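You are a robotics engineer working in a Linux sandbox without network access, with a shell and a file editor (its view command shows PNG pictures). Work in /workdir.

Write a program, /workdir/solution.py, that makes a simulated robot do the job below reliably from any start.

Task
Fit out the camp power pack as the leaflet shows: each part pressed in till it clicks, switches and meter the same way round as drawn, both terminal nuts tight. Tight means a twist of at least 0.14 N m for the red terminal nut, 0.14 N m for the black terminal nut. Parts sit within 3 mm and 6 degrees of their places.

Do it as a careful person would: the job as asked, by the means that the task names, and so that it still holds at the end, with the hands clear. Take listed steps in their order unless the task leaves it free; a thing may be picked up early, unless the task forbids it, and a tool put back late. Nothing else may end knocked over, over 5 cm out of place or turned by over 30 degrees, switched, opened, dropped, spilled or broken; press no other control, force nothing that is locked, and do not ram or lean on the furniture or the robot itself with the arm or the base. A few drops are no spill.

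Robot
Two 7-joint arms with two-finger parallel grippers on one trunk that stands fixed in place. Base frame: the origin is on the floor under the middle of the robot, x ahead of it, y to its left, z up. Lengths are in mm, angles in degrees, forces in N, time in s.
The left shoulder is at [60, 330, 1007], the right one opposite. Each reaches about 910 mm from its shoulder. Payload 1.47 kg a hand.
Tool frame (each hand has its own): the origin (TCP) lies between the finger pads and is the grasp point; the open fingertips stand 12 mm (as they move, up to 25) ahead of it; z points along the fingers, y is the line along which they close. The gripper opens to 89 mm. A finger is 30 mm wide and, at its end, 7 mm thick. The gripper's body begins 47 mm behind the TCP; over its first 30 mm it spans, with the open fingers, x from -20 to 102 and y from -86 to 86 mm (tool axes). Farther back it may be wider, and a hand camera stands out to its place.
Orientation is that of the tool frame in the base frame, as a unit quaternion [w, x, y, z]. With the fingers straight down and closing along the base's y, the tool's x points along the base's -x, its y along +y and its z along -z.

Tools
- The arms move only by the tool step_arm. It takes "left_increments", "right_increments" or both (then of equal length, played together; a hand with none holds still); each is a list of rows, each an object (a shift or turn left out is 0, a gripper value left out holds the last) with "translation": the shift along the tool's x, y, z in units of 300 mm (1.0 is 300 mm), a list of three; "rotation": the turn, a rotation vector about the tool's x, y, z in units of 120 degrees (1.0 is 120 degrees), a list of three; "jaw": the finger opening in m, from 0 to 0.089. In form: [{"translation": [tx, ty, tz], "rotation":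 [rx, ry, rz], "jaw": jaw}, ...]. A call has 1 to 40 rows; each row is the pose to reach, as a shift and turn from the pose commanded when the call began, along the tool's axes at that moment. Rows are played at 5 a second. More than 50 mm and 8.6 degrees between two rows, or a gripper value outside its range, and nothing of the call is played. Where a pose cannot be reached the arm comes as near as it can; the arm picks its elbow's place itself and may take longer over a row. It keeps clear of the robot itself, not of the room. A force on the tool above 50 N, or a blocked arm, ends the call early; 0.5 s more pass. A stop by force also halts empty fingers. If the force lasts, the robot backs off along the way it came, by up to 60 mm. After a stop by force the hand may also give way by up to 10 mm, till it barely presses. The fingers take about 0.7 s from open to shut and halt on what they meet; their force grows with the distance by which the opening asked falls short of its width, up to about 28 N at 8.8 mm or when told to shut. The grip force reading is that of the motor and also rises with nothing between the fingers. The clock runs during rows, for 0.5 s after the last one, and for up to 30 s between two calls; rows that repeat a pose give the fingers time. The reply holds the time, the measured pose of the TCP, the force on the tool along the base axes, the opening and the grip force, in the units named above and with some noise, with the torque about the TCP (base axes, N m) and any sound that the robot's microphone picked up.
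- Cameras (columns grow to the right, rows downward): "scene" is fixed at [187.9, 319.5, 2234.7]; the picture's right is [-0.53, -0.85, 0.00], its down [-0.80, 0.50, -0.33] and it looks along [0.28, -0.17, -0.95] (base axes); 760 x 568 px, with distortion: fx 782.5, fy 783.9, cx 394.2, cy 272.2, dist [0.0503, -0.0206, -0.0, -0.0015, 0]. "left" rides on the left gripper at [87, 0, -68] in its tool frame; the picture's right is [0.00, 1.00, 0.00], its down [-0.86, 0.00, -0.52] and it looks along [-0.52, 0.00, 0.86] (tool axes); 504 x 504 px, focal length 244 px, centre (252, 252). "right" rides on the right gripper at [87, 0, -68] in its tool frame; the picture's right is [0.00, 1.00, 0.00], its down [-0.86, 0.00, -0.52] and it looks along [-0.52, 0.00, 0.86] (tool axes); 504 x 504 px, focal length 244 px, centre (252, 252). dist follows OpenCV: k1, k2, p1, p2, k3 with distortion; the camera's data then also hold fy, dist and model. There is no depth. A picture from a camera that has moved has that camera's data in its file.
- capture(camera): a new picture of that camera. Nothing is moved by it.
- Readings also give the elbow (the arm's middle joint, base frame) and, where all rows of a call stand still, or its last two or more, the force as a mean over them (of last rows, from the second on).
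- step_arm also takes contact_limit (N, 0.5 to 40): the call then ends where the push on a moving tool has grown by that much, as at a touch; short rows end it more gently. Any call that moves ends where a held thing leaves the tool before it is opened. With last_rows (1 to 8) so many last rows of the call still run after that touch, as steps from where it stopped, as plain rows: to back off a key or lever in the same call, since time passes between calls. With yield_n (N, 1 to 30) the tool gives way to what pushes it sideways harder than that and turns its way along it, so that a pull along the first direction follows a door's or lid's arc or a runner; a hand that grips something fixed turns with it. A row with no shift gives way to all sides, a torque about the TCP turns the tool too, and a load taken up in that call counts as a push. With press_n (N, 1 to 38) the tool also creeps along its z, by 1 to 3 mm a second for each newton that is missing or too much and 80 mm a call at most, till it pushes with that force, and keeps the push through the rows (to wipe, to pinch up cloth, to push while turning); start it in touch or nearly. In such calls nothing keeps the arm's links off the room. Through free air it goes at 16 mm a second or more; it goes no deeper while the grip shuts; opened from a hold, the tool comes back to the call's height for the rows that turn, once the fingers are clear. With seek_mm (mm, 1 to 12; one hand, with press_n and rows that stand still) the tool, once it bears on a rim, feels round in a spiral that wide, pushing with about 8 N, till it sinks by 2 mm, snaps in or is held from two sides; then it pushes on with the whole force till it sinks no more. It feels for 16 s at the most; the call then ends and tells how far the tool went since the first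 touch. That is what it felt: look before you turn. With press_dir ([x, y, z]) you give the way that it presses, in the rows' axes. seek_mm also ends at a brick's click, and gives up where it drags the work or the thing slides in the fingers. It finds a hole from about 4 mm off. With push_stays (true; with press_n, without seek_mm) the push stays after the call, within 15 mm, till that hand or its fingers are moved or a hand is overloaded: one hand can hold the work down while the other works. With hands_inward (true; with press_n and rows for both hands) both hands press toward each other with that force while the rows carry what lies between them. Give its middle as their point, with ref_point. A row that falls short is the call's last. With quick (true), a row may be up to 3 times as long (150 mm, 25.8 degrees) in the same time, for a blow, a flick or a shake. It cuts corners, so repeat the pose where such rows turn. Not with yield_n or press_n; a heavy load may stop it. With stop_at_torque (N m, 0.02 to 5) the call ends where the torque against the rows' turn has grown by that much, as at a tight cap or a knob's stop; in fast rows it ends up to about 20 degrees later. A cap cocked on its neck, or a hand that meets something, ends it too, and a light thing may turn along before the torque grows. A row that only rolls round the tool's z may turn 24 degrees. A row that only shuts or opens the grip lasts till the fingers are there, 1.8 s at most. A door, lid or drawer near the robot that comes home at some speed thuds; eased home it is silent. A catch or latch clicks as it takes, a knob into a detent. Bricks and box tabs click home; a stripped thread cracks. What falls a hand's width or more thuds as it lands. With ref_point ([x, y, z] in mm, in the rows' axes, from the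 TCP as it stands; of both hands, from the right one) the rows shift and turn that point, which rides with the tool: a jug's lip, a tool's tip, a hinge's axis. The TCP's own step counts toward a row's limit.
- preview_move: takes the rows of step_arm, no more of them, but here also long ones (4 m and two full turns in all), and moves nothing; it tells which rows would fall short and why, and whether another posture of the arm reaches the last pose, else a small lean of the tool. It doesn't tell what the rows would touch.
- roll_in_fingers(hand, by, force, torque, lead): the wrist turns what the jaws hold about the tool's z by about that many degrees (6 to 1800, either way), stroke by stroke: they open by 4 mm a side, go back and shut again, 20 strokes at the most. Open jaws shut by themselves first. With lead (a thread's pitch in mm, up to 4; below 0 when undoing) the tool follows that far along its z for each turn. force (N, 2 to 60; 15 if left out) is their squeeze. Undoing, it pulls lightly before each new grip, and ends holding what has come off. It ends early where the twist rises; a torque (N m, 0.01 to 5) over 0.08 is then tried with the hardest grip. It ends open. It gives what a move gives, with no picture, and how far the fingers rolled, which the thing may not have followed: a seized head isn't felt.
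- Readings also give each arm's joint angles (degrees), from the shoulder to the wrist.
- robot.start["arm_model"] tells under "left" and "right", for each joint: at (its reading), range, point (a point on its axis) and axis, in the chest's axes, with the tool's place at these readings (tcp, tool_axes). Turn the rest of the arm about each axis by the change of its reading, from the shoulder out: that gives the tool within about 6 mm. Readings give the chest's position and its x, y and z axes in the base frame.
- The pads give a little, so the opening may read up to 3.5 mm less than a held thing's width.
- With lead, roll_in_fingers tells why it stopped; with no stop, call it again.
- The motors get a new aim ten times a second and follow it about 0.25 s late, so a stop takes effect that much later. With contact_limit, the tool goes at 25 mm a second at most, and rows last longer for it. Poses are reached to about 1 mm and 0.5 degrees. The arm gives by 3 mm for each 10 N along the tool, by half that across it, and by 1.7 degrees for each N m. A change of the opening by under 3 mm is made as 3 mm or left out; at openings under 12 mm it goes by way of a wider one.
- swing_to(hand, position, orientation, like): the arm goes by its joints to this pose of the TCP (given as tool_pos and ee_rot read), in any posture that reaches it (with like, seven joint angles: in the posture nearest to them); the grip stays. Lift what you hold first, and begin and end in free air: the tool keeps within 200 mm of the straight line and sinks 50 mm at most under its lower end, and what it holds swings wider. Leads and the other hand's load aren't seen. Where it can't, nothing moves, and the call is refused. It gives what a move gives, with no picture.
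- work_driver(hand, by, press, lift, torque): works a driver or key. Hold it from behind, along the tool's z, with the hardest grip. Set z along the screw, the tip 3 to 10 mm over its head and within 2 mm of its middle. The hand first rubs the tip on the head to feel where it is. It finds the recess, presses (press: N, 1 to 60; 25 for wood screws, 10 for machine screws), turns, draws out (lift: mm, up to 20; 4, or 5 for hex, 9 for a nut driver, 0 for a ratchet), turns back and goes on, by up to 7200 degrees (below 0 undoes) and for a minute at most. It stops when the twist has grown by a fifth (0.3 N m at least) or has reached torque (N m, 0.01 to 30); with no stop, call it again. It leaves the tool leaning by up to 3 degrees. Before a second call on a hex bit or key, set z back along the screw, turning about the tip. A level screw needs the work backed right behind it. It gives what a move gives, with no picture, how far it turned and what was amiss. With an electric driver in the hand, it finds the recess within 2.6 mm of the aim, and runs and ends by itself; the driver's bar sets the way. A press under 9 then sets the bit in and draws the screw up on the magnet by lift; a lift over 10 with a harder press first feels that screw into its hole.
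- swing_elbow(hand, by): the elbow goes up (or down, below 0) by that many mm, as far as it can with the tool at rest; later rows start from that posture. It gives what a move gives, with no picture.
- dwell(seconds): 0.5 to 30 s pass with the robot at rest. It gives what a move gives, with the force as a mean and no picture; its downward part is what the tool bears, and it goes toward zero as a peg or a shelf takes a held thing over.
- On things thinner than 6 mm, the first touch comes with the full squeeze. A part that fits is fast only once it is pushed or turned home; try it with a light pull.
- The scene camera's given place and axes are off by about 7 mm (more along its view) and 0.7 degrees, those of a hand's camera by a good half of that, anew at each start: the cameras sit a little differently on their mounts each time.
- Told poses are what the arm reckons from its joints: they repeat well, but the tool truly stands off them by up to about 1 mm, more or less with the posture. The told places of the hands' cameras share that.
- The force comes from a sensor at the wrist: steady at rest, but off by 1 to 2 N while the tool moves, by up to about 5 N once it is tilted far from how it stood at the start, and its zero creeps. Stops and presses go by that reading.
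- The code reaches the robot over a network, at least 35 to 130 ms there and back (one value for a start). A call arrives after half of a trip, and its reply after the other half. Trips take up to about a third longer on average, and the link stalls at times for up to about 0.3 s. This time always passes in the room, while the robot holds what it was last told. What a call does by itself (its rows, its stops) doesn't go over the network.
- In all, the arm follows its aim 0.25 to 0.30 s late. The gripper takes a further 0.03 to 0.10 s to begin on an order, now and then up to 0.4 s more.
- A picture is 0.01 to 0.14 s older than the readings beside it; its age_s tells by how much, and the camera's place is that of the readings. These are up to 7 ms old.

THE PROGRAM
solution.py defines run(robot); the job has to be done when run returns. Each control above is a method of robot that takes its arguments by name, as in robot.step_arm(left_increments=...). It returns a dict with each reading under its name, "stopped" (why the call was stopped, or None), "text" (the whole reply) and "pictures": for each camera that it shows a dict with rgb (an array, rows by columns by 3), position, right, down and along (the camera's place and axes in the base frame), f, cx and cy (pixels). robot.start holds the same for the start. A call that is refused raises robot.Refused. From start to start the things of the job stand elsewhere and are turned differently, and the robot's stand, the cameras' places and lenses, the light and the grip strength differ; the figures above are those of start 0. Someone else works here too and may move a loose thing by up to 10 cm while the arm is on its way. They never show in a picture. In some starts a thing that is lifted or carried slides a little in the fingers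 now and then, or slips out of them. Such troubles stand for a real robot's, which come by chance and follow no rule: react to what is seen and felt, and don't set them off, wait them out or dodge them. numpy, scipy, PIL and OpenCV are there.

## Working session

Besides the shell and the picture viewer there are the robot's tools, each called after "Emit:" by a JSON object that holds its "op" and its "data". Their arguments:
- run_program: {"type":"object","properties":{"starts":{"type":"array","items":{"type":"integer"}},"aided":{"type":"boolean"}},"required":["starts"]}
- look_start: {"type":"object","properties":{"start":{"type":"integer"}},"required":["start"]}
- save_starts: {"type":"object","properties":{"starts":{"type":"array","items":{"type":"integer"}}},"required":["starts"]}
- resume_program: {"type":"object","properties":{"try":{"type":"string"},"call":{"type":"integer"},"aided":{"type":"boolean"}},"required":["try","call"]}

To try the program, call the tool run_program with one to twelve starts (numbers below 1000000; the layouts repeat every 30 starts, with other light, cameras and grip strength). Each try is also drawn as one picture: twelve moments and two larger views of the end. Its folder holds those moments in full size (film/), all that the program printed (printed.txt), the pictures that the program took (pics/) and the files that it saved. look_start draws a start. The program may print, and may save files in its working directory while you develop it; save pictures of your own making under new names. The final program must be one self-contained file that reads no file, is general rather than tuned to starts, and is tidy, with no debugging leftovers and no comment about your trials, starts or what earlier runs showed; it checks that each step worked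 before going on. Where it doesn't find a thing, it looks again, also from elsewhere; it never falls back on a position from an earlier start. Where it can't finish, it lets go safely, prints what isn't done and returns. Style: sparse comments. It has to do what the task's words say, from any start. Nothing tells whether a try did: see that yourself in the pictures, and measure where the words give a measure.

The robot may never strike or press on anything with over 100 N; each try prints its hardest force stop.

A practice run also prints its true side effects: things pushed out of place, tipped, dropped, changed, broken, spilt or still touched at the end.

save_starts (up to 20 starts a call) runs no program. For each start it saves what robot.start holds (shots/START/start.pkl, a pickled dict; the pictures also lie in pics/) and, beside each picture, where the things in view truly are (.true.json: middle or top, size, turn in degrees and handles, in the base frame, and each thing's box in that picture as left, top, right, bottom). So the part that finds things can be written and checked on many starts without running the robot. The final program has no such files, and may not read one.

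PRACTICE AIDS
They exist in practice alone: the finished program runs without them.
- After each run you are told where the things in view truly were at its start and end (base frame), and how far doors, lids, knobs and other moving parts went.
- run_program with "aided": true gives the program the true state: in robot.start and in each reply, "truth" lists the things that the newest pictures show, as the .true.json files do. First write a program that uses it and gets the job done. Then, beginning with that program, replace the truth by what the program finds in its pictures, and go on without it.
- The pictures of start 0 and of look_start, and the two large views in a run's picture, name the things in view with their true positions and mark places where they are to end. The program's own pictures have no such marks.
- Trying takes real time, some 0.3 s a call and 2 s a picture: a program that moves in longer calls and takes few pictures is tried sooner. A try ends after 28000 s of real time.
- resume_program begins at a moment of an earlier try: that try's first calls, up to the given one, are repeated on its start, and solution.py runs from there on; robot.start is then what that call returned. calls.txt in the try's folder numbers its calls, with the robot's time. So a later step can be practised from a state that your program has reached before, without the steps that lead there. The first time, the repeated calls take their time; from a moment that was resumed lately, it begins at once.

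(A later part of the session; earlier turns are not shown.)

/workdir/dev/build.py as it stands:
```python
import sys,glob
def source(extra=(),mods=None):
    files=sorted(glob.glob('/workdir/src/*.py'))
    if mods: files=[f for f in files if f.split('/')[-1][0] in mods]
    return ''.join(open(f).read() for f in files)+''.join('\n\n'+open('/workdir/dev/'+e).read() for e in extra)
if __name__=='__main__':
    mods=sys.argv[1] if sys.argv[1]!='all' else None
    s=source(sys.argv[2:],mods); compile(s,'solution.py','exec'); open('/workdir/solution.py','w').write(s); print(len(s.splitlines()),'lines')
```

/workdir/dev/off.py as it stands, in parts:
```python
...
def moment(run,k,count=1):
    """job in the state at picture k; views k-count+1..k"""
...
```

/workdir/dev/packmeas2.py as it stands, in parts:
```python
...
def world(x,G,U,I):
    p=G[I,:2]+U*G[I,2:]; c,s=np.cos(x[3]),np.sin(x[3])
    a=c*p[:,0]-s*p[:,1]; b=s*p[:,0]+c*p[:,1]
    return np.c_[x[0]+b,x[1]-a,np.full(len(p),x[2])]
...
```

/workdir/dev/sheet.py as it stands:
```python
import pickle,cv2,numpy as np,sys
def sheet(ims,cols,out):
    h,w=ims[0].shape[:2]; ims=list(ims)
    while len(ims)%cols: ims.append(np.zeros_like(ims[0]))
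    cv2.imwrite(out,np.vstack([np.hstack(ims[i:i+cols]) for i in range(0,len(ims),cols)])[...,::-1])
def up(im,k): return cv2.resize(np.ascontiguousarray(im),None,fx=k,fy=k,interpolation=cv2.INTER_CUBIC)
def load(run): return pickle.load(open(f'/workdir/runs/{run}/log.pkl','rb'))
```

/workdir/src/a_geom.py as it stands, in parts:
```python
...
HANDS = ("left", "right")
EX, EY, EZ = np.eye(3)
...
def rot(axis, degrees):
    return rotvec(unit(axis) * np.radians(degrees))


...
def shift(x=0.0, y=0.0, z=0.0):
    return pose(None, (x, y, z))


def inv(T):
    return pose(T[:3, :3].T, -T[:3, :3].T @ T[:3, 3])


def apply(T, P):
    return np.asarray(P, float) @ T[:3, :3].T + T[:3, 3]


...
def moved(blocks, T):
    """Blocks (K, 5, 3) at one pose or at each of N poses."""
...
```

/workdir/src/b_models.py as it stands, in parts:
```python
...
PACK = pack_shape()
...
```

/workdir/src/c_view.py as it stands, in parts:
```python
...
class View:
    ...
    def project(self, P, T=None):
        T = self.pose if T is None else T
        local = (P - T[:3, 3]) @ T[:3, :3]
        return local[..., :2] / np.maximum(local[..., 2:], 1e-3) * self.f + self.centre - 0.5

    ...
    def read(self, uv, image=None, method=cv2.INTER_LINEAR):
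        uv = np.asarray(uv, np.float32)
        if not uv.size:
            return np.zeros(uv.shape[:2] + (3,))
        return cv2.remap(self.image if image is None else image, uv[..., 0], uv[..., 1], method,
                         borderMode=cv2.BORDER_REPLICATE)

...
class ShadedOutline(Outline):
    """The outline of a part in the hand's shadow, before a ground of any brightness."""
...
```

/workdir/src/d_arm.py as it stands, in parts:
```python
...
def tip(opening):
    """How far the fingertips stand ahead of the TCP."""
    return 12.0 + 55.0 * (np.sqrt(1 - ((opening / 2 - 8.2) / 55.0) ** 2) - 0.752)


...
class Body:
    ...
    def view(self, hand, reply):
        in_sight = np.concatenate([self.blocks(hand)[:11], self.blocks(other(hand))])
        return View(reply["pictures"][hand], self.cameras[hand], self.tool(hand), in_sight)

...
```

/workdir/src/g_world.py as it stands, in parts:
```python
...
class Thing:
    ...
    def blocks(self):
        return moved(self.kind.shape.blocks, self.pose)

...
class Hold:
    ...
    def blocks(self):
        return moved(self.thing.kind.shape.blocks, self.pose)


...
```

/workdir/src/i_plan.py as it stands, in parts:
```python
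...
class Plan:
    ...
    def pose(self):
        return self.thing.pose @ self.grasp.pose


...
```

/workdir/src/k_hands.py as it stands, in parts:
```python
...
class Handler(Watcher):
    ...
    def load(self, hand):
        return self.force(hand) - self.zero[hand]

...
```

```bash
cd /workdir/dev; export OMP_NUM_THREADS=1 OPENBLAS_NUM_THREADS=1; cat > t_scan.py <<'E'
from off import *
TURNS=np.arange(-27,27.1,3); DX=np.arange(-6,6.1,0.75); DZ=np.arange(-3,10.6,0.75)
def scan(self, hand, view, held=None):
    hold, tool = self.held[hand], self.tool(hand)
    held = hold.pose if held is None else held
    thing, shape = hold.thing, hold.thing.kind.shape
    screens = np.concatenate([self.blocks(h)[:13] for h in HANDS] + [moved(PACK.blocks[:1], self.world.pack)])
    pivot = shift(z=tip(hold.width) - 5)
    steps = np.array([(x, 0, z) for x in DX for z in DZ])
    shade = np.log(view.image + 0.12)
    out=[]
    for turn in TURNS:
        T = tool @ pivot @ pose(rot(EY, turn)) @ inv(pivot) @ held
        o = ShadedOutline(view, shape, T, thing.colour, screens=screens)
        tangent = shape.tangent[o.index]
        k = np.flatnonzero(np.abs(tangent @ T[:3, :3].T @ tool[:3, 1]) > 0.6)
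        if len(k)<5: out.append(np.zeros(len(steps))); continue
        d = o.points[k][:, None] - o.points[k]
        far = np.linalg.norm(d, axis=2)
        near = (np.linalg.norm(np.cross(d, tangent[k]), axis=2) <= 0.3 * far) & (far < 9) & (tangent[k] @ tangent[k].T > 0.7)
        uv = view.project(apply(T, o.points[k]) + (steps @ tool[:3, :3].T)[:, None])
        slope = view.read(uv + 0.9 * o.normal[k], shade) - view.read(uv - 0.9 * o.normal[k], shade)
        slope = np.einsum("ij,sjc->sic", near / near.sum(1, keepdims=True), slope, optimize=True)
        step = (o.step * o.known[:, None])[k]
        along = (slope * step).sum(2)
        s = along + np.where(o.known[k], 0.4, 1.0) * np.linalg.norm(slope - along[..., None] * step, axis=2)
        out.append(np.tanh(s / 0.3).mean(1))
    return np.array(out).reshape(len(TURNS),len(DX),len(DZ))
if __name__=='__main__':
    H=pickle.load(open('held.pkl','rb')); res=[]
    H=[h for h in H if h['own'] and h['kind']!='cover']
    part=int(sys.argv[1]); runs=sorted({h['run'] for h in H})[part::2]
    t0=time.time()
    for h in H:
        if h['run'] not in runs: continue
        m,vs=moment(h['run'],h['k']); res.append((h,np.float16(scan(m,h['hand'],vs[0]))))
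    print(time.time()-t0,len(res)); pickle.dump(res,open(f'/tmp/scan{part}.pkl','wb'))
E
python t_scan.py 0 & python t_scan.py 1; wait
cat > t_tmp.py <<'E'
import pickle,numpy as np
TURNS=np.arange(-27,27.1,3); DX=np.arange(-6,6.1,0.75); DZ=np.arange(-3,10.6,0.75)
R=pickle.load(open('/tmp/scan0.pkl','rb'))+pickle.load(open('/tmp/scan1.pkl','rb'))
t,x,z=np.meshgrid(TURNS,DX,DZ,indexing='ij')
near=(abs(t)<=3)&(abs(x)<=1.5)&(abs(z)<=0.75)
import collections; by=collections.defaultdict(list)
for h,s in R:
    s=np.float32(s); nom=s[near].max(); p=s-0.1*((t/27)**2+(x/8)**2+(z/12)**2); i=np.unravel_index(p.argmax(),s.shape)
    by[h['mode'],h['kind']].append((nom,s[i]-nom))
    if s[i]-nom>0.08: print(h['run'][9:],h['k'],h['mode'],h['kind'],h['colour'],f'nom {nom:.2f} best {s[i]:.2f}',t[i],x[i],z[i])
for k,v in sorted(by.items()): v=np.array(v); print(k,len(v),v.min(0).round(2),np.median(v,0).round(2))
E
python t_tmp.py
```

```text
13.796494960784912 115
17.870861053466797 153
7 29 FIT lighter outlet black nom 0.41 best 0.51 21.0 2.25 -1.5
7 62 HAND_OVER relay grey nom 0.60 best 0.75 27.0 -3.0 5.25
7 64 FIT relay grey nom 0.59 best 0.80 -27.0 4.5 6.0
7 68 HAND_OVER relay grey nom 0.55 best 0.71 27.0 -3.75 6.0
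7 70 FIT relay grey nom 0.53 best 0.62 0.0 -3.0 3.0
7 86 FIT fuse green nom 0.44 best 0.77 0.0 1.5 3.0
7 87 LAY_DOWN fuse green nom 0.66 best 0.77 12.0 2.25 -3.0
7 119 LAY_DOWN key red nom 0.68 best 0.78 -27.0 -0.75 1.5
12 63 FIT switch red nom 0.49 best 0.57 15.0 2.25 -1.5
12 66 HAND_OVER relay grey nom 0.62 best 0.86 27.0 -4.5 3.75
12 74 HAND_OVER relay grey nom 0.68 best 0.86 27.0 -3.75 3.75
12 86 HAND_OVER fuse yellow nom 0.41 best 0.86 -3.0 0.0 4.5
15 50 FIT switch blue nom 0.49 best 0.62 15.0 0.75 -3.0
15 53 LAY_DOWN switch yellow nom 0.57 best 0.69 -6.0 0.0 -0.75
15 72 FIT switch red nom 0.47 best 0.71 -24.0 -1.5 0.0
15 77 FIT relay grey nom 0.60 best 0.82 -21.0 3.75 7.5
15 84 FIT relay grey nom 0.70 best 0.82 -6.0 0.75 10.5
15 155 LAY_DOWN fuse red nom 0.74 best 0.82 -18.0 -1.5 3.75
21 27 FIT lighter outlet black nom 0.34 best 0.54 0.0 4.5 2.25
21 63 FIT switch red nom 0.38 best 0.76 9.0 0.75 5.25
21 93 HAND_OVER relay grey nom 0.66 best 0.82 0.0 -3.0 3.0
21 106 FIT relay grey nom 0.71 best 0.82 3.0 -2.25 4.5
21 121 HAND_OVER fuse yellow nom 0.52 best 0.85 -6.0 -1.5 6.0
2 27 FIT lighter outlet black nom 0.44 best 0.56 18.0 0.75 0.75
2 98 FIT switch green nom 0.48 best 0.60 15.0 -1.5 3.0
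2 107 FIT switch red nom 0.60 best 0.71 12.0 3.75 -2.25
2 115 HAND_OVER relay grey nom 0.63 best 0.86 27.0 -3.0 4.5
13 23 FIT nut red nom 0.50 best 0.61 -15.0 -3.0 4.5
13 57 LAY_DOWN switch blue nom 0.77 best 0.87 0.0 2.25 -3.0
13 75 FIT switch green nom 0.65 best 0.76 6.0 1.5 -3.0
13 83 FIT switch red nom 0.50 best 0.70 -9.0 0.0 -3.0
13 89 FIT relay grey nom 0.57 best 0.84 -6.0 3.75 10.5
13 110 FIT relay grey nom 0.74 best 0.86 -12.0 3.0 9.75
13 154 HAND_OVER key red nom 0.63 best 0.83 15.0 -2.25 0.75
28 30 FIT lighter outlet black nom 0.47 best 0.60 27.0 1.5 3.75
28 40 HAND_OVER switch blue nom 0.70 best 0.79 12.0 -0.75 -3.0
28 58 FIT switch red nom 0.62 best 0.72 6.0 4.5 -3.0
28 67 HAND_OVER relay grey nom 0.63 best 0.77 -9.0 -5.25 3.0
28 101 FIT fuse orange nom 0.43 best 0.73 0.0 1.5 2.25
28 102 LAY_DOWN fuse orange nom 0.70 best 0.91 0.0 -1.5 5.25
28 127 HAND_OVER key red nom 0.77 best 0.95 9.0 -1.5 0.75
('FIT', 'USB outlet') 7 [ 0.59 -0.  ] [0.73 0.  ]
('FIT', 'fuse') 44 [ 0.43 -0.  ] [0.83 0.  ]
('FIT', 'key') 7 [0.69 0.  ] [0.75 0.  ]
('FIT', 'lighter outlet') 14 [0.34 0.  ] [0.48 0.06]
('FIT', 'nut') 14 [0.49 0.  ] [0.82 0.03]
('FIT', 'relay') 14 [0.53 0.01] [0.66 0.08]
('FIT', 'switch') 28 [0.38 0.  ] [0.6  0.05]
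('FIT', 'volt meter') 7 [0.56 0.  ] [0.7  0.03]
('HAND_OVER', 'fuse') 45 [0.41 0.  ] [0.83 0.02]
('HAND_OVER', 'key') 7 [0.61 0.  ] [0.73 0.05]
('HAND_OVER', 'relay') 14 [0.55 0.  ] [0.63 0.11]
('HAND_OVER', 'switch') 28 [0.7 0. ] [0.91 0.  ]
('LAY_DOWN', 'USB outlet') 2 [0.65 0.  ] [0.69 0.  ]
('LAY_DOWN', 'fuse') 19 [ 0.39 -0.  ] [0.65 0.  ]
('LAY_DOWN', 'key') 1 [0.68 0.11] [0.68 0.11]
('LAY_DOWN', 'lighter outlet') 2 [0.76 0.  ] [0.79 0.02]
('LAY_DOWN', 'relay') 2 [0.56 0.  ] [0.6  0.02]
('LAY_DOWN', 'switch') 13 [0.57 0.  ] [0.76 0.01]
```

```bash
cd /workdir/dev; cat > t_tmp.py <<'E'
import pickle,numpy as np
TURNS=np.arange(-27,27.1,3); DX=np.arange(-6,6.1,0.75); DZ=np.arange(-3,10.6,0.75)
R=pickle.load(open('/tmp/scan0.pkl','rb'))+pickle.load(open('/tmp/scan1.pkl','rb'))
t0,x0,z0=np.meshgrid(TURNS,DX,DZ,indexing='ij')
import collections
real={('7',86),('28',101),('21',63),('12',86),('21',121),('28',102),('7',87)}
for thr in (0.12,0.16,0.2):
  print('thr',thr)
  for slide in ((0,0,0),(0,0,3),(9,0,3),(-9,0,3)):
    by=collections.defaultdict(list)
    t,x,z=t0+slide[0],x0+slide[1],z0+slide[2]
    near=(abs(t)<=3)&(abs(x)<=0.75)&(abs(z)<=0.75)
    pen=0.2*((t/20)**2+(x/5)**2+((z-2)/9)**2)+9*(z<0)
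    for h,s in R:
        s=np.float32(s); nom=s[near].max(); p=s-pen; i=np.unravel_index(p.argmax(),s.shape)
        hit=p[i]-nom>thr
        if (h['run'][9:],h['k']) in real:
            if slide==(0,0,0) and thr==0.12: print(h['k'],round(p[i]-nom,2),t[i],x[i],z[i])
            continue
        ok=abs(t0[i])<=6 and abs(x0[i])<=1.5 and abs(z0[i])<=1.5
        by[h['mode'][:3]+' '+h['kind'][:5]].append((hit,hit and ok))
        if hit and slide==(0,0,0): print('  false',h['run'][9:],h['k'],h['mode'],h['kind'],round(p[i]-nom,2),t[i],x[i],z[i])
    if slide!=(0,0,0): print(slide,' '.join(f"{k}:{np.sum(v,0)[1]}/{np.sum(v,0)[0]}/{len(v)}" for k,v in sorted(by.items()) if len(v)>5))
E
python t_tmp.py
```

```text
thr 0.12
  false 7 57 HAND_OVER switch 0.31 -3.0 0.0 3.0
86 0.55 0.0 0.75 3.75
87 -0.0 -3.0 -0.75 3.0
86 0.57 -3.0 0.0 4.5
63 0.32 9.0 0.75 5.25
121 0.46 -6.0 0.0 3.75
  false 13 83 FIT switch 0.13 9.0 -1.5 0.75
  false 28 47 FIT switch 0.12 0.0 -0.75 3.0
  false 28 91 HAND_OVER fuse 0.35 -6.0 0.0 2.25
101 0.39 0.0 0.75 3.0
102 0.29 0.0 0.0 3.0
  false 28 127 HAND_OVER key 0.13 6.0 -1.5 1.5
(0, 0, 3) FIT USB o:4/4/7 FIT fuse:27/29/42 FIT key:3/3/7 FIT light:9/9/14 FIT nut:10/11/14 FIT relay:5/9/14 FIT switc:9/12/27 FIT volt :2/3/7 HAN fuse:15/24/43 HAN key:2/4/7 HAN relay:4/9/14 HAN switc:15/16/28 LAY fuse:8/9/17 LAY switc:10/10/13
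(9, 0, 3) FIT USB o:7/7/7 FIT fuse:35/38/42 FIT key:6/7/7 FIT light:9/9/14 FIT nut:8/13/14 FIT relay:7/13/14 FIT switc:10/14/27 FIT volt :4/6/7 HAN fuse:27/36/43 HAN key:4/4/7 HAN relay:5/7/14 HAN switc:27/27/28 LAY fuse:11/13/17 LAY switc:8/11/13
(-9, 0, 3) FIT USB o:6/6/7 FIT fuse:32/36/42 FIT key:2/3/7 FIT light:1/7/14 FIT nut:10/11/14 FIT relay:6/10/14 FIT switc:1/5/27 FIT volt :2/2/7 HAN fuse:31/37/43 HAN key:2/3/7 HAN relay:6/13/14 HAN switc:6/6/28 LAY fuse:9/9/17 LAY switc:12/12/13
thr 0.16
  false 7 57 HAND_OVER switch 0.31 -3.0 0.0 3.0
  false 28 91 HAND_OVER fuse 0.35 -6.0 0.0 2.25
(0, 0, 3) FIT USB o:4/4/7 FIT fuse:24/26/42 FIT key:3/3/7 FIT light:8/8/14 FIT nut:9/10/14 FIT relay:4/8/14 FIT switc:6/7/27 FIT volt :2/3/7 HAN fuse:13/22/43 HAN key:1/3/7 HAN relay:4/8/14 HAN switc:14/15/28 LAY fuse:6/7/17 LAY switc:9/9/13
(9, 0, 3) FIT USB o:6/6/7 FIT fuse:35/38/42 FIT key:5/6/7 FIT light:8/8/14 FIT nut:8/13/14 FIT relay:7/13/14 FIT switc:8/11/27 FIT volt :4/6/7 HAN fuse:20/29/43 HAN key:3/3/7 HAN relay:3/4/14 HAN switc:24/24/28 LAY fuse:9/11/17 LAY switc:8/11/13
(-9, 0, 3) FIT USB o:4/4/7 FIT fuse:21/25/42 FIT key:1/1/7 FIT light:0/3/14 FIT nut:7/8/14 FIT relay:5/7/14 FIT switc:1/5/27 FIT volt :2/2/7 HAN fuse:27/33/43 HAN key:2/3/7 HAN relay:6/13/14 HAN switc:6/6/28 LAY fuse:9/9/17 LAY switc:12/12/13
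thr 0.2
  false 7 57 HAND_OVER switch 0.31 -3.0 0.0 3.0
  false 28 91 HAND_OVER fuse 0.35 -6.0 0.0 2.25
(0, 0, 3) FIT USB o:4/4/7 FIT fuse:21/23/42 FIT key:1/1/7 FIT light:6/6/14 FIT nut:8/9/14 FIT relay:2/6/14 FIT switc:4/5/27 FIT volt :2/3/7 HAN fuse:11/20/43 HAN key:1/1/7 HAN relay:4/8/14 HAN switc:14/15/28 LAY fuse:6/7/17 LAY switc:7/7/13
(9, 0, 3) FIT USB o:6/6/7 FIT fuse:32/35/42 FIT key:5/6/7 FIT light:8/8/14 FIT nut:6/10/14 FIT relay:7/13/14 FIT switc:5/7/27 FIT volt :4/6/7 HAN fuse:16/24/43 HAN key:3/3/7 HAN relay:3/4/14 HAN switc:23/23/28 LAY fuse:7/9/17 LAY switc:6/8/13
(-9, 0, 3) FIT USB o:3/3/7 FIT fuse:13/16/42 FIT key:1/1/7 FIT light:0/0/14 FIT nut:6/6/14 FIT relay:2/4/14 FIT switc:1/5/27 FIT volt :2/2/7 HAN fuse:20/26/43 HAN key:1/1/7 HAN relay:6/13/14 HAN switc:6/6/28 LAY fuse:8/8/17 LAY switc:10/10/13
```

```bash
cd /workdir; grep -h "seek_mm" runs/027_start*/trace.txt | sed 's/.*q=\[[^]]*\]//' | sed 's/[0-9.]\+/N/g' | sort | uniq -c | sort -rn | cut -c1-420 | head -12; cat dev/fits.py; cd dev; python fits.py 027_start7 027_start28 | cut -c1-200
```

```text
     18  stopped in row N (right hand): it sank and bears again, or is held from two sides; the commanded pose is now the measured one the right tool went since the first touch: [N, N, -N]
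     10  stopped in row N (right hand): it sank and bears again, or is held from two sides; the commanded pose is now the measured one the right tool went since the first touch: [-N, N, -N]
      8  stopped in row N (right hand): it sank and bears again, or is held from two sides; the commanded pose is now the measured one the right tool went since the first touch: [-N, -N, -N]
      7  stopped in row N (left hand): it sank and bears again, or is held from two sides; the commanded pose is now the measured one the left tool went since the first touch: [N, N, -N]
      6  stopped in row N (right hand): it sank and bears again, or is held from two sides; the commanded pose is now the measured one the right tool went since the first touch: [-N, -N, N]
      5  stopped in row N (left hand): it sank and bears again, or is held from two sides; the commanded pose is now the measured one the left tool went since the first touch: [-N, N, -N]
      5   the right tool went since the first touch: [N, -N, -N]
      5   the right tool went since the first touch: [-N, -N, N]
      4  stopped in row N (right hand): it sank and bears again, or is held from two sides; the commanded pose is now the measured one the right tool went since the first touch: [N, -N, -N]
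      4   the right tool went since the first touch: [N, N, -N]
      3   the right tool went since the first touch: [N, -N, N]
      2  stopped in row N (left hand): it sank and bears again, or is held from two sides; the commanded pose is now the measured one the left tool went since the first touch: [N, -N, -N]
import re,sys,glob
def fits(run):
    out=[]; cur=None; step=None; ho=False
    for l in open(f'/workdir/runs/{run}/trace.txt'):
        if l.startswith('STEP'): step=' '.join(l.split()[1:4]); ho=False
        if l.startswith('HAND_OVER'): ho=True
        if l.startswith('FIT'): cur=dict(run=run,step=step,ho=ho,pics=[],loc=[],ev=[]); out.append(cur); ho=False; continue
        if l.startswith(('STEP','RECOVER')): cur=None
        if cur is None: continue
        if 'picture #' in l and not cur['ev']: cur['pics'].append(int(re.search(r'#(\d+)',l)[1]))
        if l.startswith('LOCATE'): cur['loc'].append(float(l.split()[1]))
        if l.startswith('PRESSED'):
            m=re.search(r'PRESSED (\w+) (\S+)N(?: h=(\S+))?',l); cur['ev'].append(('C' if m[1]=='True' else '')+(f'{float(m[3]):.0f}' if m[3] else 'tip'))
        if l.startswith('SEEK'): cur['ev'].append('s+' if 'True' in l else 's-')
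        if l.startswith('TROUBLE in fit'): cur['ev'].append('FAIL')
        if l.startswith('INSPECT'): cur['ev'].append('[%s %s]'%(l.split()[2],l.split()[4]))
    return out
if __name__=='__main__':
    F=[f for r in sys.argv[1:] for f in fits(r)]
    for key in ('nut','lighter','USB','volt','switch','relay','fuse','cover','key'):
        print('==',key)
        for f in F:
            if key in f['step']: print(f['run'].split('start')[1]+':'+f['step'].split()[0]+('h' if f['ho'] else ''),'#%s'%f['pics'][-1] if f['pics'] else '',*f['loc'],'|',*f['ev'],end=' ;; ')
        print()
== nut
7:0 #21 0.31 | 8 [0.65 -0.2] ;; 7:1 #26 0.31 | 8 [0.61 -1.7] ;; 28:0 #21 0.61 | 6 [0.64 -0.2] ;; 28:1 #24 0.54 | 7 [0.67 -0.3] ;; 
== lighter
7:2 #29 0.57 | 1 C-1 [0.71 -0.8] ;; 7:3 #32 0.52 | 0 C-1 [0.57 -0.2] ;; 28:2 #27 0.76 | 1 C-0 [0.87 -0.3] ;; 28:3 #30 0.7 | 0 -2 [0.78 1.0] Ctip [0.76 0.0] ;; 
== USB
7:4 #35 0.53 | 2 C-0 [0.71 0.0] ;; 28:4 #34 0.65 | -0 C-2 [0.75 -0.2] ;; 
== volt
7:5 #38 0.66 | 1 C0 [0.81 0.6] ;; 28:5 #37 0.63 | 0 C-1 [0.84 -0.1] ;; 
== switch
7:6h #43 0.24 | 8 C1 [0.75 -0.6] ;; 7:7h #48 0.34 | 17 s+ 6 C1 [0.65 0.8] ;; 7:8h #53 0.41 | 12 s+ 6 4 s- [0.63 4.2] Ctip [0.65 0.4] ;; 7:9h #59 0.44 | 6 C-0 [0.67 0.7] ;; 28:6h #42 0.61 | 9 s+ 5 C-1 
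== relay
7:10h #64 0.4 | 8 4 s- [0.61 3.9] Ctip [0.63 0.2] ;; 7:11h #70 0.33 | 9 s+ 5 C1 [0.72 -1.1] ;; 28:10h #64 0.54 | 8 C-1 [0.80 -1.5] ;; 28:11h #69 0.43 | 7 2 [0.74 2.5] Ctip [0.84 -1.4] ;; 
== fuse
7:12h #75 0.26 | 13 s+ 7 C0 [0.79 0.2] ;; 7:13h #80 0.63 | 7 5 s- [0.63 6.2] Ctip [0.65 -0.4] ;; 7:14h #86 0.22 | 16 s+ 10 s- 9 s- FAIL ;; 7:14h #92 0.38 | 12 s+ 6 4 s- [0.44 5.0] Ctip [0.33 2.6] ;; 7
== cover
7:18 #114 0.46 | 3 1 [0.58 0.7] tip [0.59 1.2] ;; 28:18 #124 0.51 | 0 C-1 [0.70 1.2] ;; 
== key
7:19h #127 0.24 | 2 C1 [0.69 0.6] ;; 28:19h #129 0.39 | 1 0 [0.69 1.0] Ctip [0.70 0.0] ;; 
```

```bash
cd /workdir; for r in runs/02[4-7]_start*; do [ -f $r/trace.txt ] && awk -v r=$r '/^(STEP)/{st=$2" "$3" "$4} /^(TAKE|FIT|HAND_OVER|LAY_DOWN|SET_ASIDE|RECOVER|SLIDE)/{ph=$1; n=0} /^ +[0-9]+ \[/{n++; a=b; b=$0} /slipped out/ && last!=b {last=b; print r, st, ph, n; print "    " substr(a,1,125); print "    " substr(b,1,125), substr(b,length(b)-130,131)}' $r/trace.txt; done
```

```text
runs/027_start2 7 yellow switch LAY_DOWN 1
       604 [1181|2448]  r  p=[617.5, 168.7, 868.0] f=[0.3, 0.6, -0.4] o=25.2/27.7 q=[53, 54, -13, 60, -8, 53, 47] stopped in row 
       605 [1183|2453]  r  p=[605.7, 157.9, 928.5] f=[-0.3, 0.5, -1.0] o=11.9/0.1 q=[54, 46, -13, 63, -8, 57, 46] stopped in row  , 46, -13, 63, -8, 57, 46] stopped in row 2 (right hand): the held thing left the tool; the commanded pose is now the measured one 
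runs/027_start21 9 red switch FIT 22
       584 [1142|2370]  r  p=[461.3, 193.7, 864.6] f=[-0.4, -1.3, 1.7] o=28.1/26.3 q=[49, 44, 5, 71, -3, 66, -36]  
       585 [1160|2418]  r {'press_n': 9, 'seek_mm': 5} p=[463.0, 192.1, 864.7] f=[-4.7, -1.7, 10.0] o=24.4/16.8 q=[46, 43, 7, 73, 864.7] f=[-4.7, -1.7, 10.0] o=24.4/16.8 q=[46, 43, 7, 73, -1, 64, -36]  the right tool went since the first touch: [1.9, -1.6, 0.0]
runs/027_start7 19 red key HAND_OVER 1
       1185 [2206|4388]  r  p=[629.4, -240.2, 821.6] f=[-0.2, -0.5, -0.6] o=14.1/27.2 q=[9, 30, 0, 101, 0, 50, 9]  
       1186 [2209|4392]  r  p=[629.3, -240.5, 923.6] f=[-0.2, -0.2, 0.0] o=1.9/0.0 q=[9, 23, 0, 94, 0, 63, 9] stopped in row 3 (r , 94, 0, 63, 9] stopped in row 3 (right hand): the held thing left the tool; the commanded pose is now the measured one heard: thud
```

```bash
cd /workdir; sed -n 175,215p src/i_plan.py; echo ......; grep -n "def \|TABLE" src/i_plan.py | sed -n 18,80p; sed -n '/def plan(self/,$p' src/i_plan.py; cat dev/x_prev.py | head -50; sed -n 200,257p src/a_geom.py
```

```text
        for plan, then in sorted(options, key=lambda option: option[0].cost + option[0].grasp.cost):
            if plan.cost + plan.grasp.cost + 1.5 * (thing.pose[2, 2] < 0.9) < best.cost:
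                plan.cost += then()
                best = min(best, plan, key=by_cost)
        return best

    def any_picks(self, thing, stay=None):
        """For each hand, its best few ways to lift a thing at all."""
        loose = loose_grasps(thing.kind, thing.rest)
        found = {hand: [] for hand in HANDS}
        for grasps in [table_grasps(thing.kind, thing.rest, False)] + [loose[k:k + 500] for k in range(0, len(loose), 500)]:
            best = min([p.cost for plans in found.values() for p in plans], default=np.inf)
            for hand in HANDS if grasps and min(g.cost for g in grasps) + 1.5 < best else ():
                found[hand] += [Plan(cost + g.cost, thing, hand, g, opening, q)
                                for g, cost, opening, q in zip(grasps, *self.picks(hand, thing, grasps, stay)) if cost < np.inf]
        return {hand: sorted(plans, key=by_cost)[:6] for hand, plans in found.items() if plans}

    def far_from(self, hand, spots):
        """A cost for working at spots far from a shoulder, or right under it."""
        reach = np.linalg.norm((spots - self.arms[hand].shoulder)[:, :2], axis=1)
        return 3 * ramp(reach, 620, 790) + 9 * ramp(reach, 760, 850) + 3 * ramp(reach, 320, 200)

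    def free_spots(self, thing):
        """Spots on the table with room for a thing, and a cost for each."""
        spots = apply(self.world.pack, square((0, -158, 0), 20, 32.0).reshape(-1, 3)) * (1, 1, 0) + TABLE * EZ
        inside = self.world.within(spots)
        spots, inside = spots[inside > 40], inside[inside > 40]
        room = clearance(np.array([[block(p + (-20, -20, 2), p + (20, 20, 30))] for p in spots]),
                         self.world.obstacles(thing, TABLE - 100), 100.0)
        wanted = 25 + thing.kind.radius * (1.0 if thing.kind is not COVER else 0.6)
        cost = 2 * ramp(room, wanted, 15) + ramp(inside, 90, 40) + np.linalg.norm(spots - thing.middle, axis=1) / 500
        return spots[room > 15], cost[room > 15]

    def berths(self, thing, rest, spots, cost):
        """Resting poses at the cheapest of some spots, turned every way, and their costs."""
        order = np.argsort(cost)[:16]
        poses = np.array([pose(rot(EZ, yaw), spots[k]) @ rest for k in order for yaw in range(0, 360, 30)])
        blocks = moved(thing.kind.shape.blocks, poses)
        inside = self.world.within(block_corners(blocks[:, 0]).reshape(-1, 3)).reshape(len(poses), -1).min(1)
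        free = (inside > 15) & (clearance(blocks, self.world.obstacles(thing, TABLE - 100)) > 14)
        return poses[free], np.repeat(cost[order], 12)[free]
......
192:    def far_from(self, hand, spots):
197:    def free_spots(self, thing):
199:        spots = apply(self.world.pack, square((0, -158, 0), 20, 32.0).reshape(-1, 3)) * (1, 1, 0) + TABLE * EZ
203:                         self.world.obstacles(thing, TABLE - 100), 100.0)
208:    def berths(self, thing, rest, spots, cost):
214:        free = (inside > 15) & (clearance(blocks, self.world.obstacles(thing, TABLE - 100)) > 14)
217:    def shift_plan(self, thing, stay=None, aside=None):
252:    def clearing_plan(self, thing):
266:    def havens(self, thing):
269:        firm = world.obstacles([t for t in world.loose() if t.kind not in (RACK, BLOCK)], TABLE - 100)
273:            room, company = clearance(blocks, firm), clearance(blocks, world.obstacles(thing, TABLE - 100))
284:        spots = np.array([shift(*(thing.middle + move)[:2], TABLE) for move in moves])
291:    def drag_poses(thing, way):
303:    def push_poses(thing, way, stick):
316:            poses.append(pose(R, (*spot[:2], TABLE + 2.5 - P[:, 2].min())))
320:    def stick_cost(self, hand):
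327:    def slide_plan(self, thing):
329:        best, obstacles = Plan(np.inf), self.world.obstacles(thing, TABLE - 20)
352:    def plan(self, things, stay=None):
366:def by_cost(plan):
373:    def __init__(self, cost, thing=None, hand=None, grasp=None, opening=None, q=None, target=None):
378:    def pose(self):
385:    def __init__(self, cost, thing, hand, means, start, move):
    def plan(self, things, stay=None):
        """The next move that brings one of these parts nearer to its place."""
        best = min((self.direct_plan(t, stay) for t in things), key=by_cost)
        if best.cost > 7.5:
            best = min([best] + [self.shift_plan(t, stay) for t in things], key=by_cost)
        if best.cost > 17:
            best = min([best] + [way(t) for t in things for way in (self.clearing_plan, self.slide_plan)], key=by_cost)
        if not np.isfinite(best.cost) and not self.stick_hand:
            near = [t for t in self.world.loose() if t not in things and t.kind not in (RACK, BLOCK, COVER)
                    and np.linalg.norm(t.middle - things[0].middle) < 130]
            best = min([best] + [self.slide_plan(t) for t in near], key=by_cost)
        return best


def by_cost(plan):
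    return plan.cost


class Plan:
    """A pick; with a target, the thing is only to be put down there."""

    def __init__(self, cost, thing=None, hand=None, grasp=None, opening=None, q=None, target=None):
        self.cost, self.thing, self.hand, self.grasp = cost, thing, hand, grasp
        self.opening, self.q, self.target = opening, q, target

    @property
    def pose(self):
        return self.thing.pose @ self.grasp.pose


class Slide:
    """A move of a thing along the table, by a tool that starts at a pose."""

    def __init__(self, cost, thing, hand, means, start, move):
        self.cost, self.thing, self.hand = cost, thing, hand
        self.means, self.start, self.move = means, start, move
def run(robot):
    m = Job(robot)
    m.park("right")
    try:
        m.park("left")
    except Trouble as e:
        print("park", e)
        for by in (60, 120):
            r = m.call("swing_elbow", hand="left", by=by); print(m.joints("left"), r["stopped"], m.now["left_elbow"])
        q, s = m.arms["left"].solve(m.tool("left"))
        try:
            r = m.swing("left", m.tool("left"), q[0]); print("swing", m.joints("left"), r["stopped"])
        except robot.Refused as e:
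            print(e)
        return
    print(m.now["right_elbow"], m.joints("right"))
    def preview(hand, goal):
        start = m.tool(hand); back = inv(start); n = 40
        P = [blend(start, goal, k / n) for k in range(1, n + 1)]
        rows = [dict(translation=((back @ T)[:3, 3] / 300).tolist(), rotation=(turn_of((back @ T)[:3, :3]) / 120).tolist()) for T in P]
        r = robot.preview_move(**{hand + "_increments": rows})
        return r["text"], P
    q = np.array([65, 7, 11, 38, -2, 135, -17.])
    T = m.arms["left"].forward(q[None])[0][0]
    m.travel("left", pose(T[:3, :3], (420, 0, 1150)))
    for spot in ((244, -285, 900), (280, -285, 900), (320, -285, 900), (360, -330, 900), (250, -150, 900), (200, -100, 900), (200, 0, 900), (300, -450, 900), (250, -200, 1100), (250, -300, 1200)):
        text, P = preview("left", pose(T[:3, :3], spot))
        print(spot, text[:420].replace("\n", " | "))
        if near.any():
            slope = directions[near] @ self.planes[:, :3].T
            slope[np.abs(slope) < 1e-9] = 1e-9
            t = (self.planes[:, 3] - self.planes[:, :3] @ origin) / slope
            first = np.where(slope < 0, t, -np.inf).max(1)
            last = np.where(slope > 0, t, np.inf).min(1)
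            out[near] = np.where((first < last) & (first > 0), first, np.inf)
        return out


def levels(z, chamfer):
    if np.isscalar(z):
        return [(z, 0.0)]
    low, high = chamfer
    steps = [(z[0], low), (z[0] + low, 0.0), (z[1] - high, 0.0), (z[1], high)]
    return steps[0 if low else 1:4 if high else 3]


def box(sx, sy, z, colour, at=(0, 0), chamfer=(0, 0)):
    signs = np.array([(1, 1), (-1, 1), (-1, -1), (1, -1)])
    return Solid([np.c_[signs * (sx / 2 - c, sy / 2 - c) + at, np.full(4, h)]
                  for h, c in levels(z, chamfer)], colour)


def disc(d, z, colour, at=(0, 0), chamfer=(0, 0), n=32):
    a = np.arange(n) * 2 * np.pi / n
    ring = np.c_[np.cos(a), np.sin(a)] * (1 + np.pi ** 2 / (3 * n * n))
    return Solid([np.c_[ring * (d / 2 - c) + at, np.full(n, h)] for h, c in levels(z, chamfer)],
                 colour, smooth=True)


class Shape:
    """Solids with sample points along their edges."""

    def __init__(self, solids, spacing=1.6):
        self.solids = solids
        self.points = np.vstack([s.points for s in solids])
        self.lo, self.hi = self.points.min(0), self.points.max(0)
        self.middle = (self.lo + self.hi) / 2
        self.blocks = np.concatenate([s.blocks() for s in solids if not s.flat])
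        self.edges = np.vstack([s.edges for s in solids])
        owner = np.concatenate([np.full(len(s.edges), i) for i, s in enumerate(solids)])
        a, b = self.edges[:, 0:3], self.edges[:, 3:6]
        length = np.linalg.norm(b - a, axis=1)
        counts = np.where(length < 2.0, length > 1.9, np.maximum(1, length // spacing)).astype(int)
        counts[(length < 2.0) & (np.abs(b - a)[:, 2] < 1e-6) & (np.arange(len(a)) % 2 == 0)] = 1
        self.edge = np.repeat(np.arange(len(a)), counts)
        t = np.concatenate([(np.arange(c) + 1) / (c + 1) for c in counts])
        self.sample = a[self.edge] + (b - a)[self.edge] * t[:, None]
        self.tangent = unit(b - a)[self.edge]
        self.faces = self.edges[self.edge, 6:12].reshape(-1, 2, 3)
        self.sharp = self.edges[self.edge, 12] > 0
        self.owner = owner[self.edge]

    def cast(self, origin, directions):
        t = np.array([s.entry(origin, directions) for s in self.solids])
        first = t.min(0)
        return first, np.where(np.isfinite(first), t.argmin(0), -1)
```

```bash
cd /workdir; cat runs/027_start*/trace.txt | awk '/^STEP/{k=$4} /^INSPECT/{print k,$3,$5,$7}' | python -c "
import sys,collections,numpy as np
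d=collections.defaultdict(list)
for l in sys.stdin:
    k,f,p,c=l.split(); d[k,c].append((float(f),float(p)))
for k,v in sorted(d.items()): v=np.array(v); print(k,len(v),'fit',np.percentile(v[:,0],[0,10,50]).round(2),'proud',np.percentile(v[:,1],[0,10,50,90,100]).round(1))
"; grep -n "def ramp" -A3 src/a_geom.py; cat dev/allplans.sh; grep -h "twist" runs/027_start7/trace.txt | head -40 | awk '{printf "%s ", $2}'; echo; grep -c stop_at_torque runs/027_start*/trace.txt
```

```text
('USB', 'True') 7 fit [0.63 0.64 0.75] proud [-0.5 -0.3  0.8  1.6  2.4]
('cover', 'False') 3 fit [0.58 0.58 0.59] proud [0.7 0.8 1.2 2.2 2.5]
('cover', 'True') 6 fit [0.66 0.68 0.72] proud [-0.9 -0.6  1.   1.6  1.8]
('fuse', 'False') 15 fit [0.44 0.46 0.63] proud [-0.5  3.6  5.2  6.   8.1]
('fuse', 'True') 43 fit [0.14 0.33 0.66] proud [-0.6 -0.1  1.6  5.6  7. ]
('key', 'False') 1 fit [0.69 0.69 0.69] proud [1. 1. 1. 1. 1.]
('key', 'True') 7 fit [0.65 0.66 0.7 ] proud [-1.2 -1.1  0.   0.4  0.6]
('lighter', 'False') 5 fit [0.76 0.76 0.78] proud [1.  1.2 1.6 1.9 2. ]
('lighter', 'True') 14 fit [0.57 0.72 0.81] proud [-0.8 -0.3  0.3  0.7  1. ]
('nut', 'False') 16 fit [0.44 0.52 0.6 ] proud [-1.8 -1.4 -0.4  0.5  0.8]
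('relay', 'False') 4 fit [0.61 0.65 0.77] proud [2.5 2.7 3.6 4.1 4.2]
('relay', 'True') 14 fit [0.63 0.74 0.81] proud [-1.7 -1.7 -1.2 -0.7  0.2]
('switch', 'False') 5 fit [0.63 0.64 0.74] proud [3.7 3.8 4.  4.3 4.4]
('switch', 'True') 26 fit [0.62 0.65 0.78] proud [-1.4 -1.  -0.1  0.8  1.6]
('volt', 'False') 1 fit [0.74 0.74 0.74] proud [2.1 2.1 2.1 2.1 2.1]
('volt', 'True') 7 fit [0.69 0.73 0.81] proud [-0.1 -0.   0.6  0.6  0.7]
49:def ramp(x, zero, one):
50-    return np.clip((x - zero) / (one - zero), 0, 1)
51-
52-
cd /workdir/dev; export OMP_NUM_THREADS=1 OPENBLAS_NUM_THREADS=1; python t_plan.py 0 1 2 3 4 5 6 7 8 9 10 11 12 13 > /tmp/p1.txt 2>&1 & 
python t_plan.py 14 15 16 17 18 19 20 21 22 23 24 26 27 28 29 > /tmp/p2.txt 2>&1; wait; cat /tmp/p1.txt /tmp/p2.txt
-0.01 -0.01 0.00 0.00 0.00 0.00 -0.01 0.00 0.00 0.00 0.23 0.19 0.16 0.05 0.22 0.17 0.40 0.00 -0.01 0.01 -0.01 0.00 0.00 -0.01 0.00 0.01 0.00 0.15 0.09 0.19 0.19 0.19 0.21 0.45 
runs/027_start0/trace.txt:0
runs/027_start1/trace.txt:21
runs/027_start12/trace.txt:18
runs/027_start13/trace.txt:65
runs/027_start15/trace.txt:65
runs/027_start2/trace.txt:39
runs/027_start21/trace.txt:18
runs/027_start24/trace.txt:0
runs/027_start25/trace.txt:0
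runs/027_start28/trace.txt:20
runs/027_start3/trace.txt:0
runs/027_start7/trace.txt:20
```

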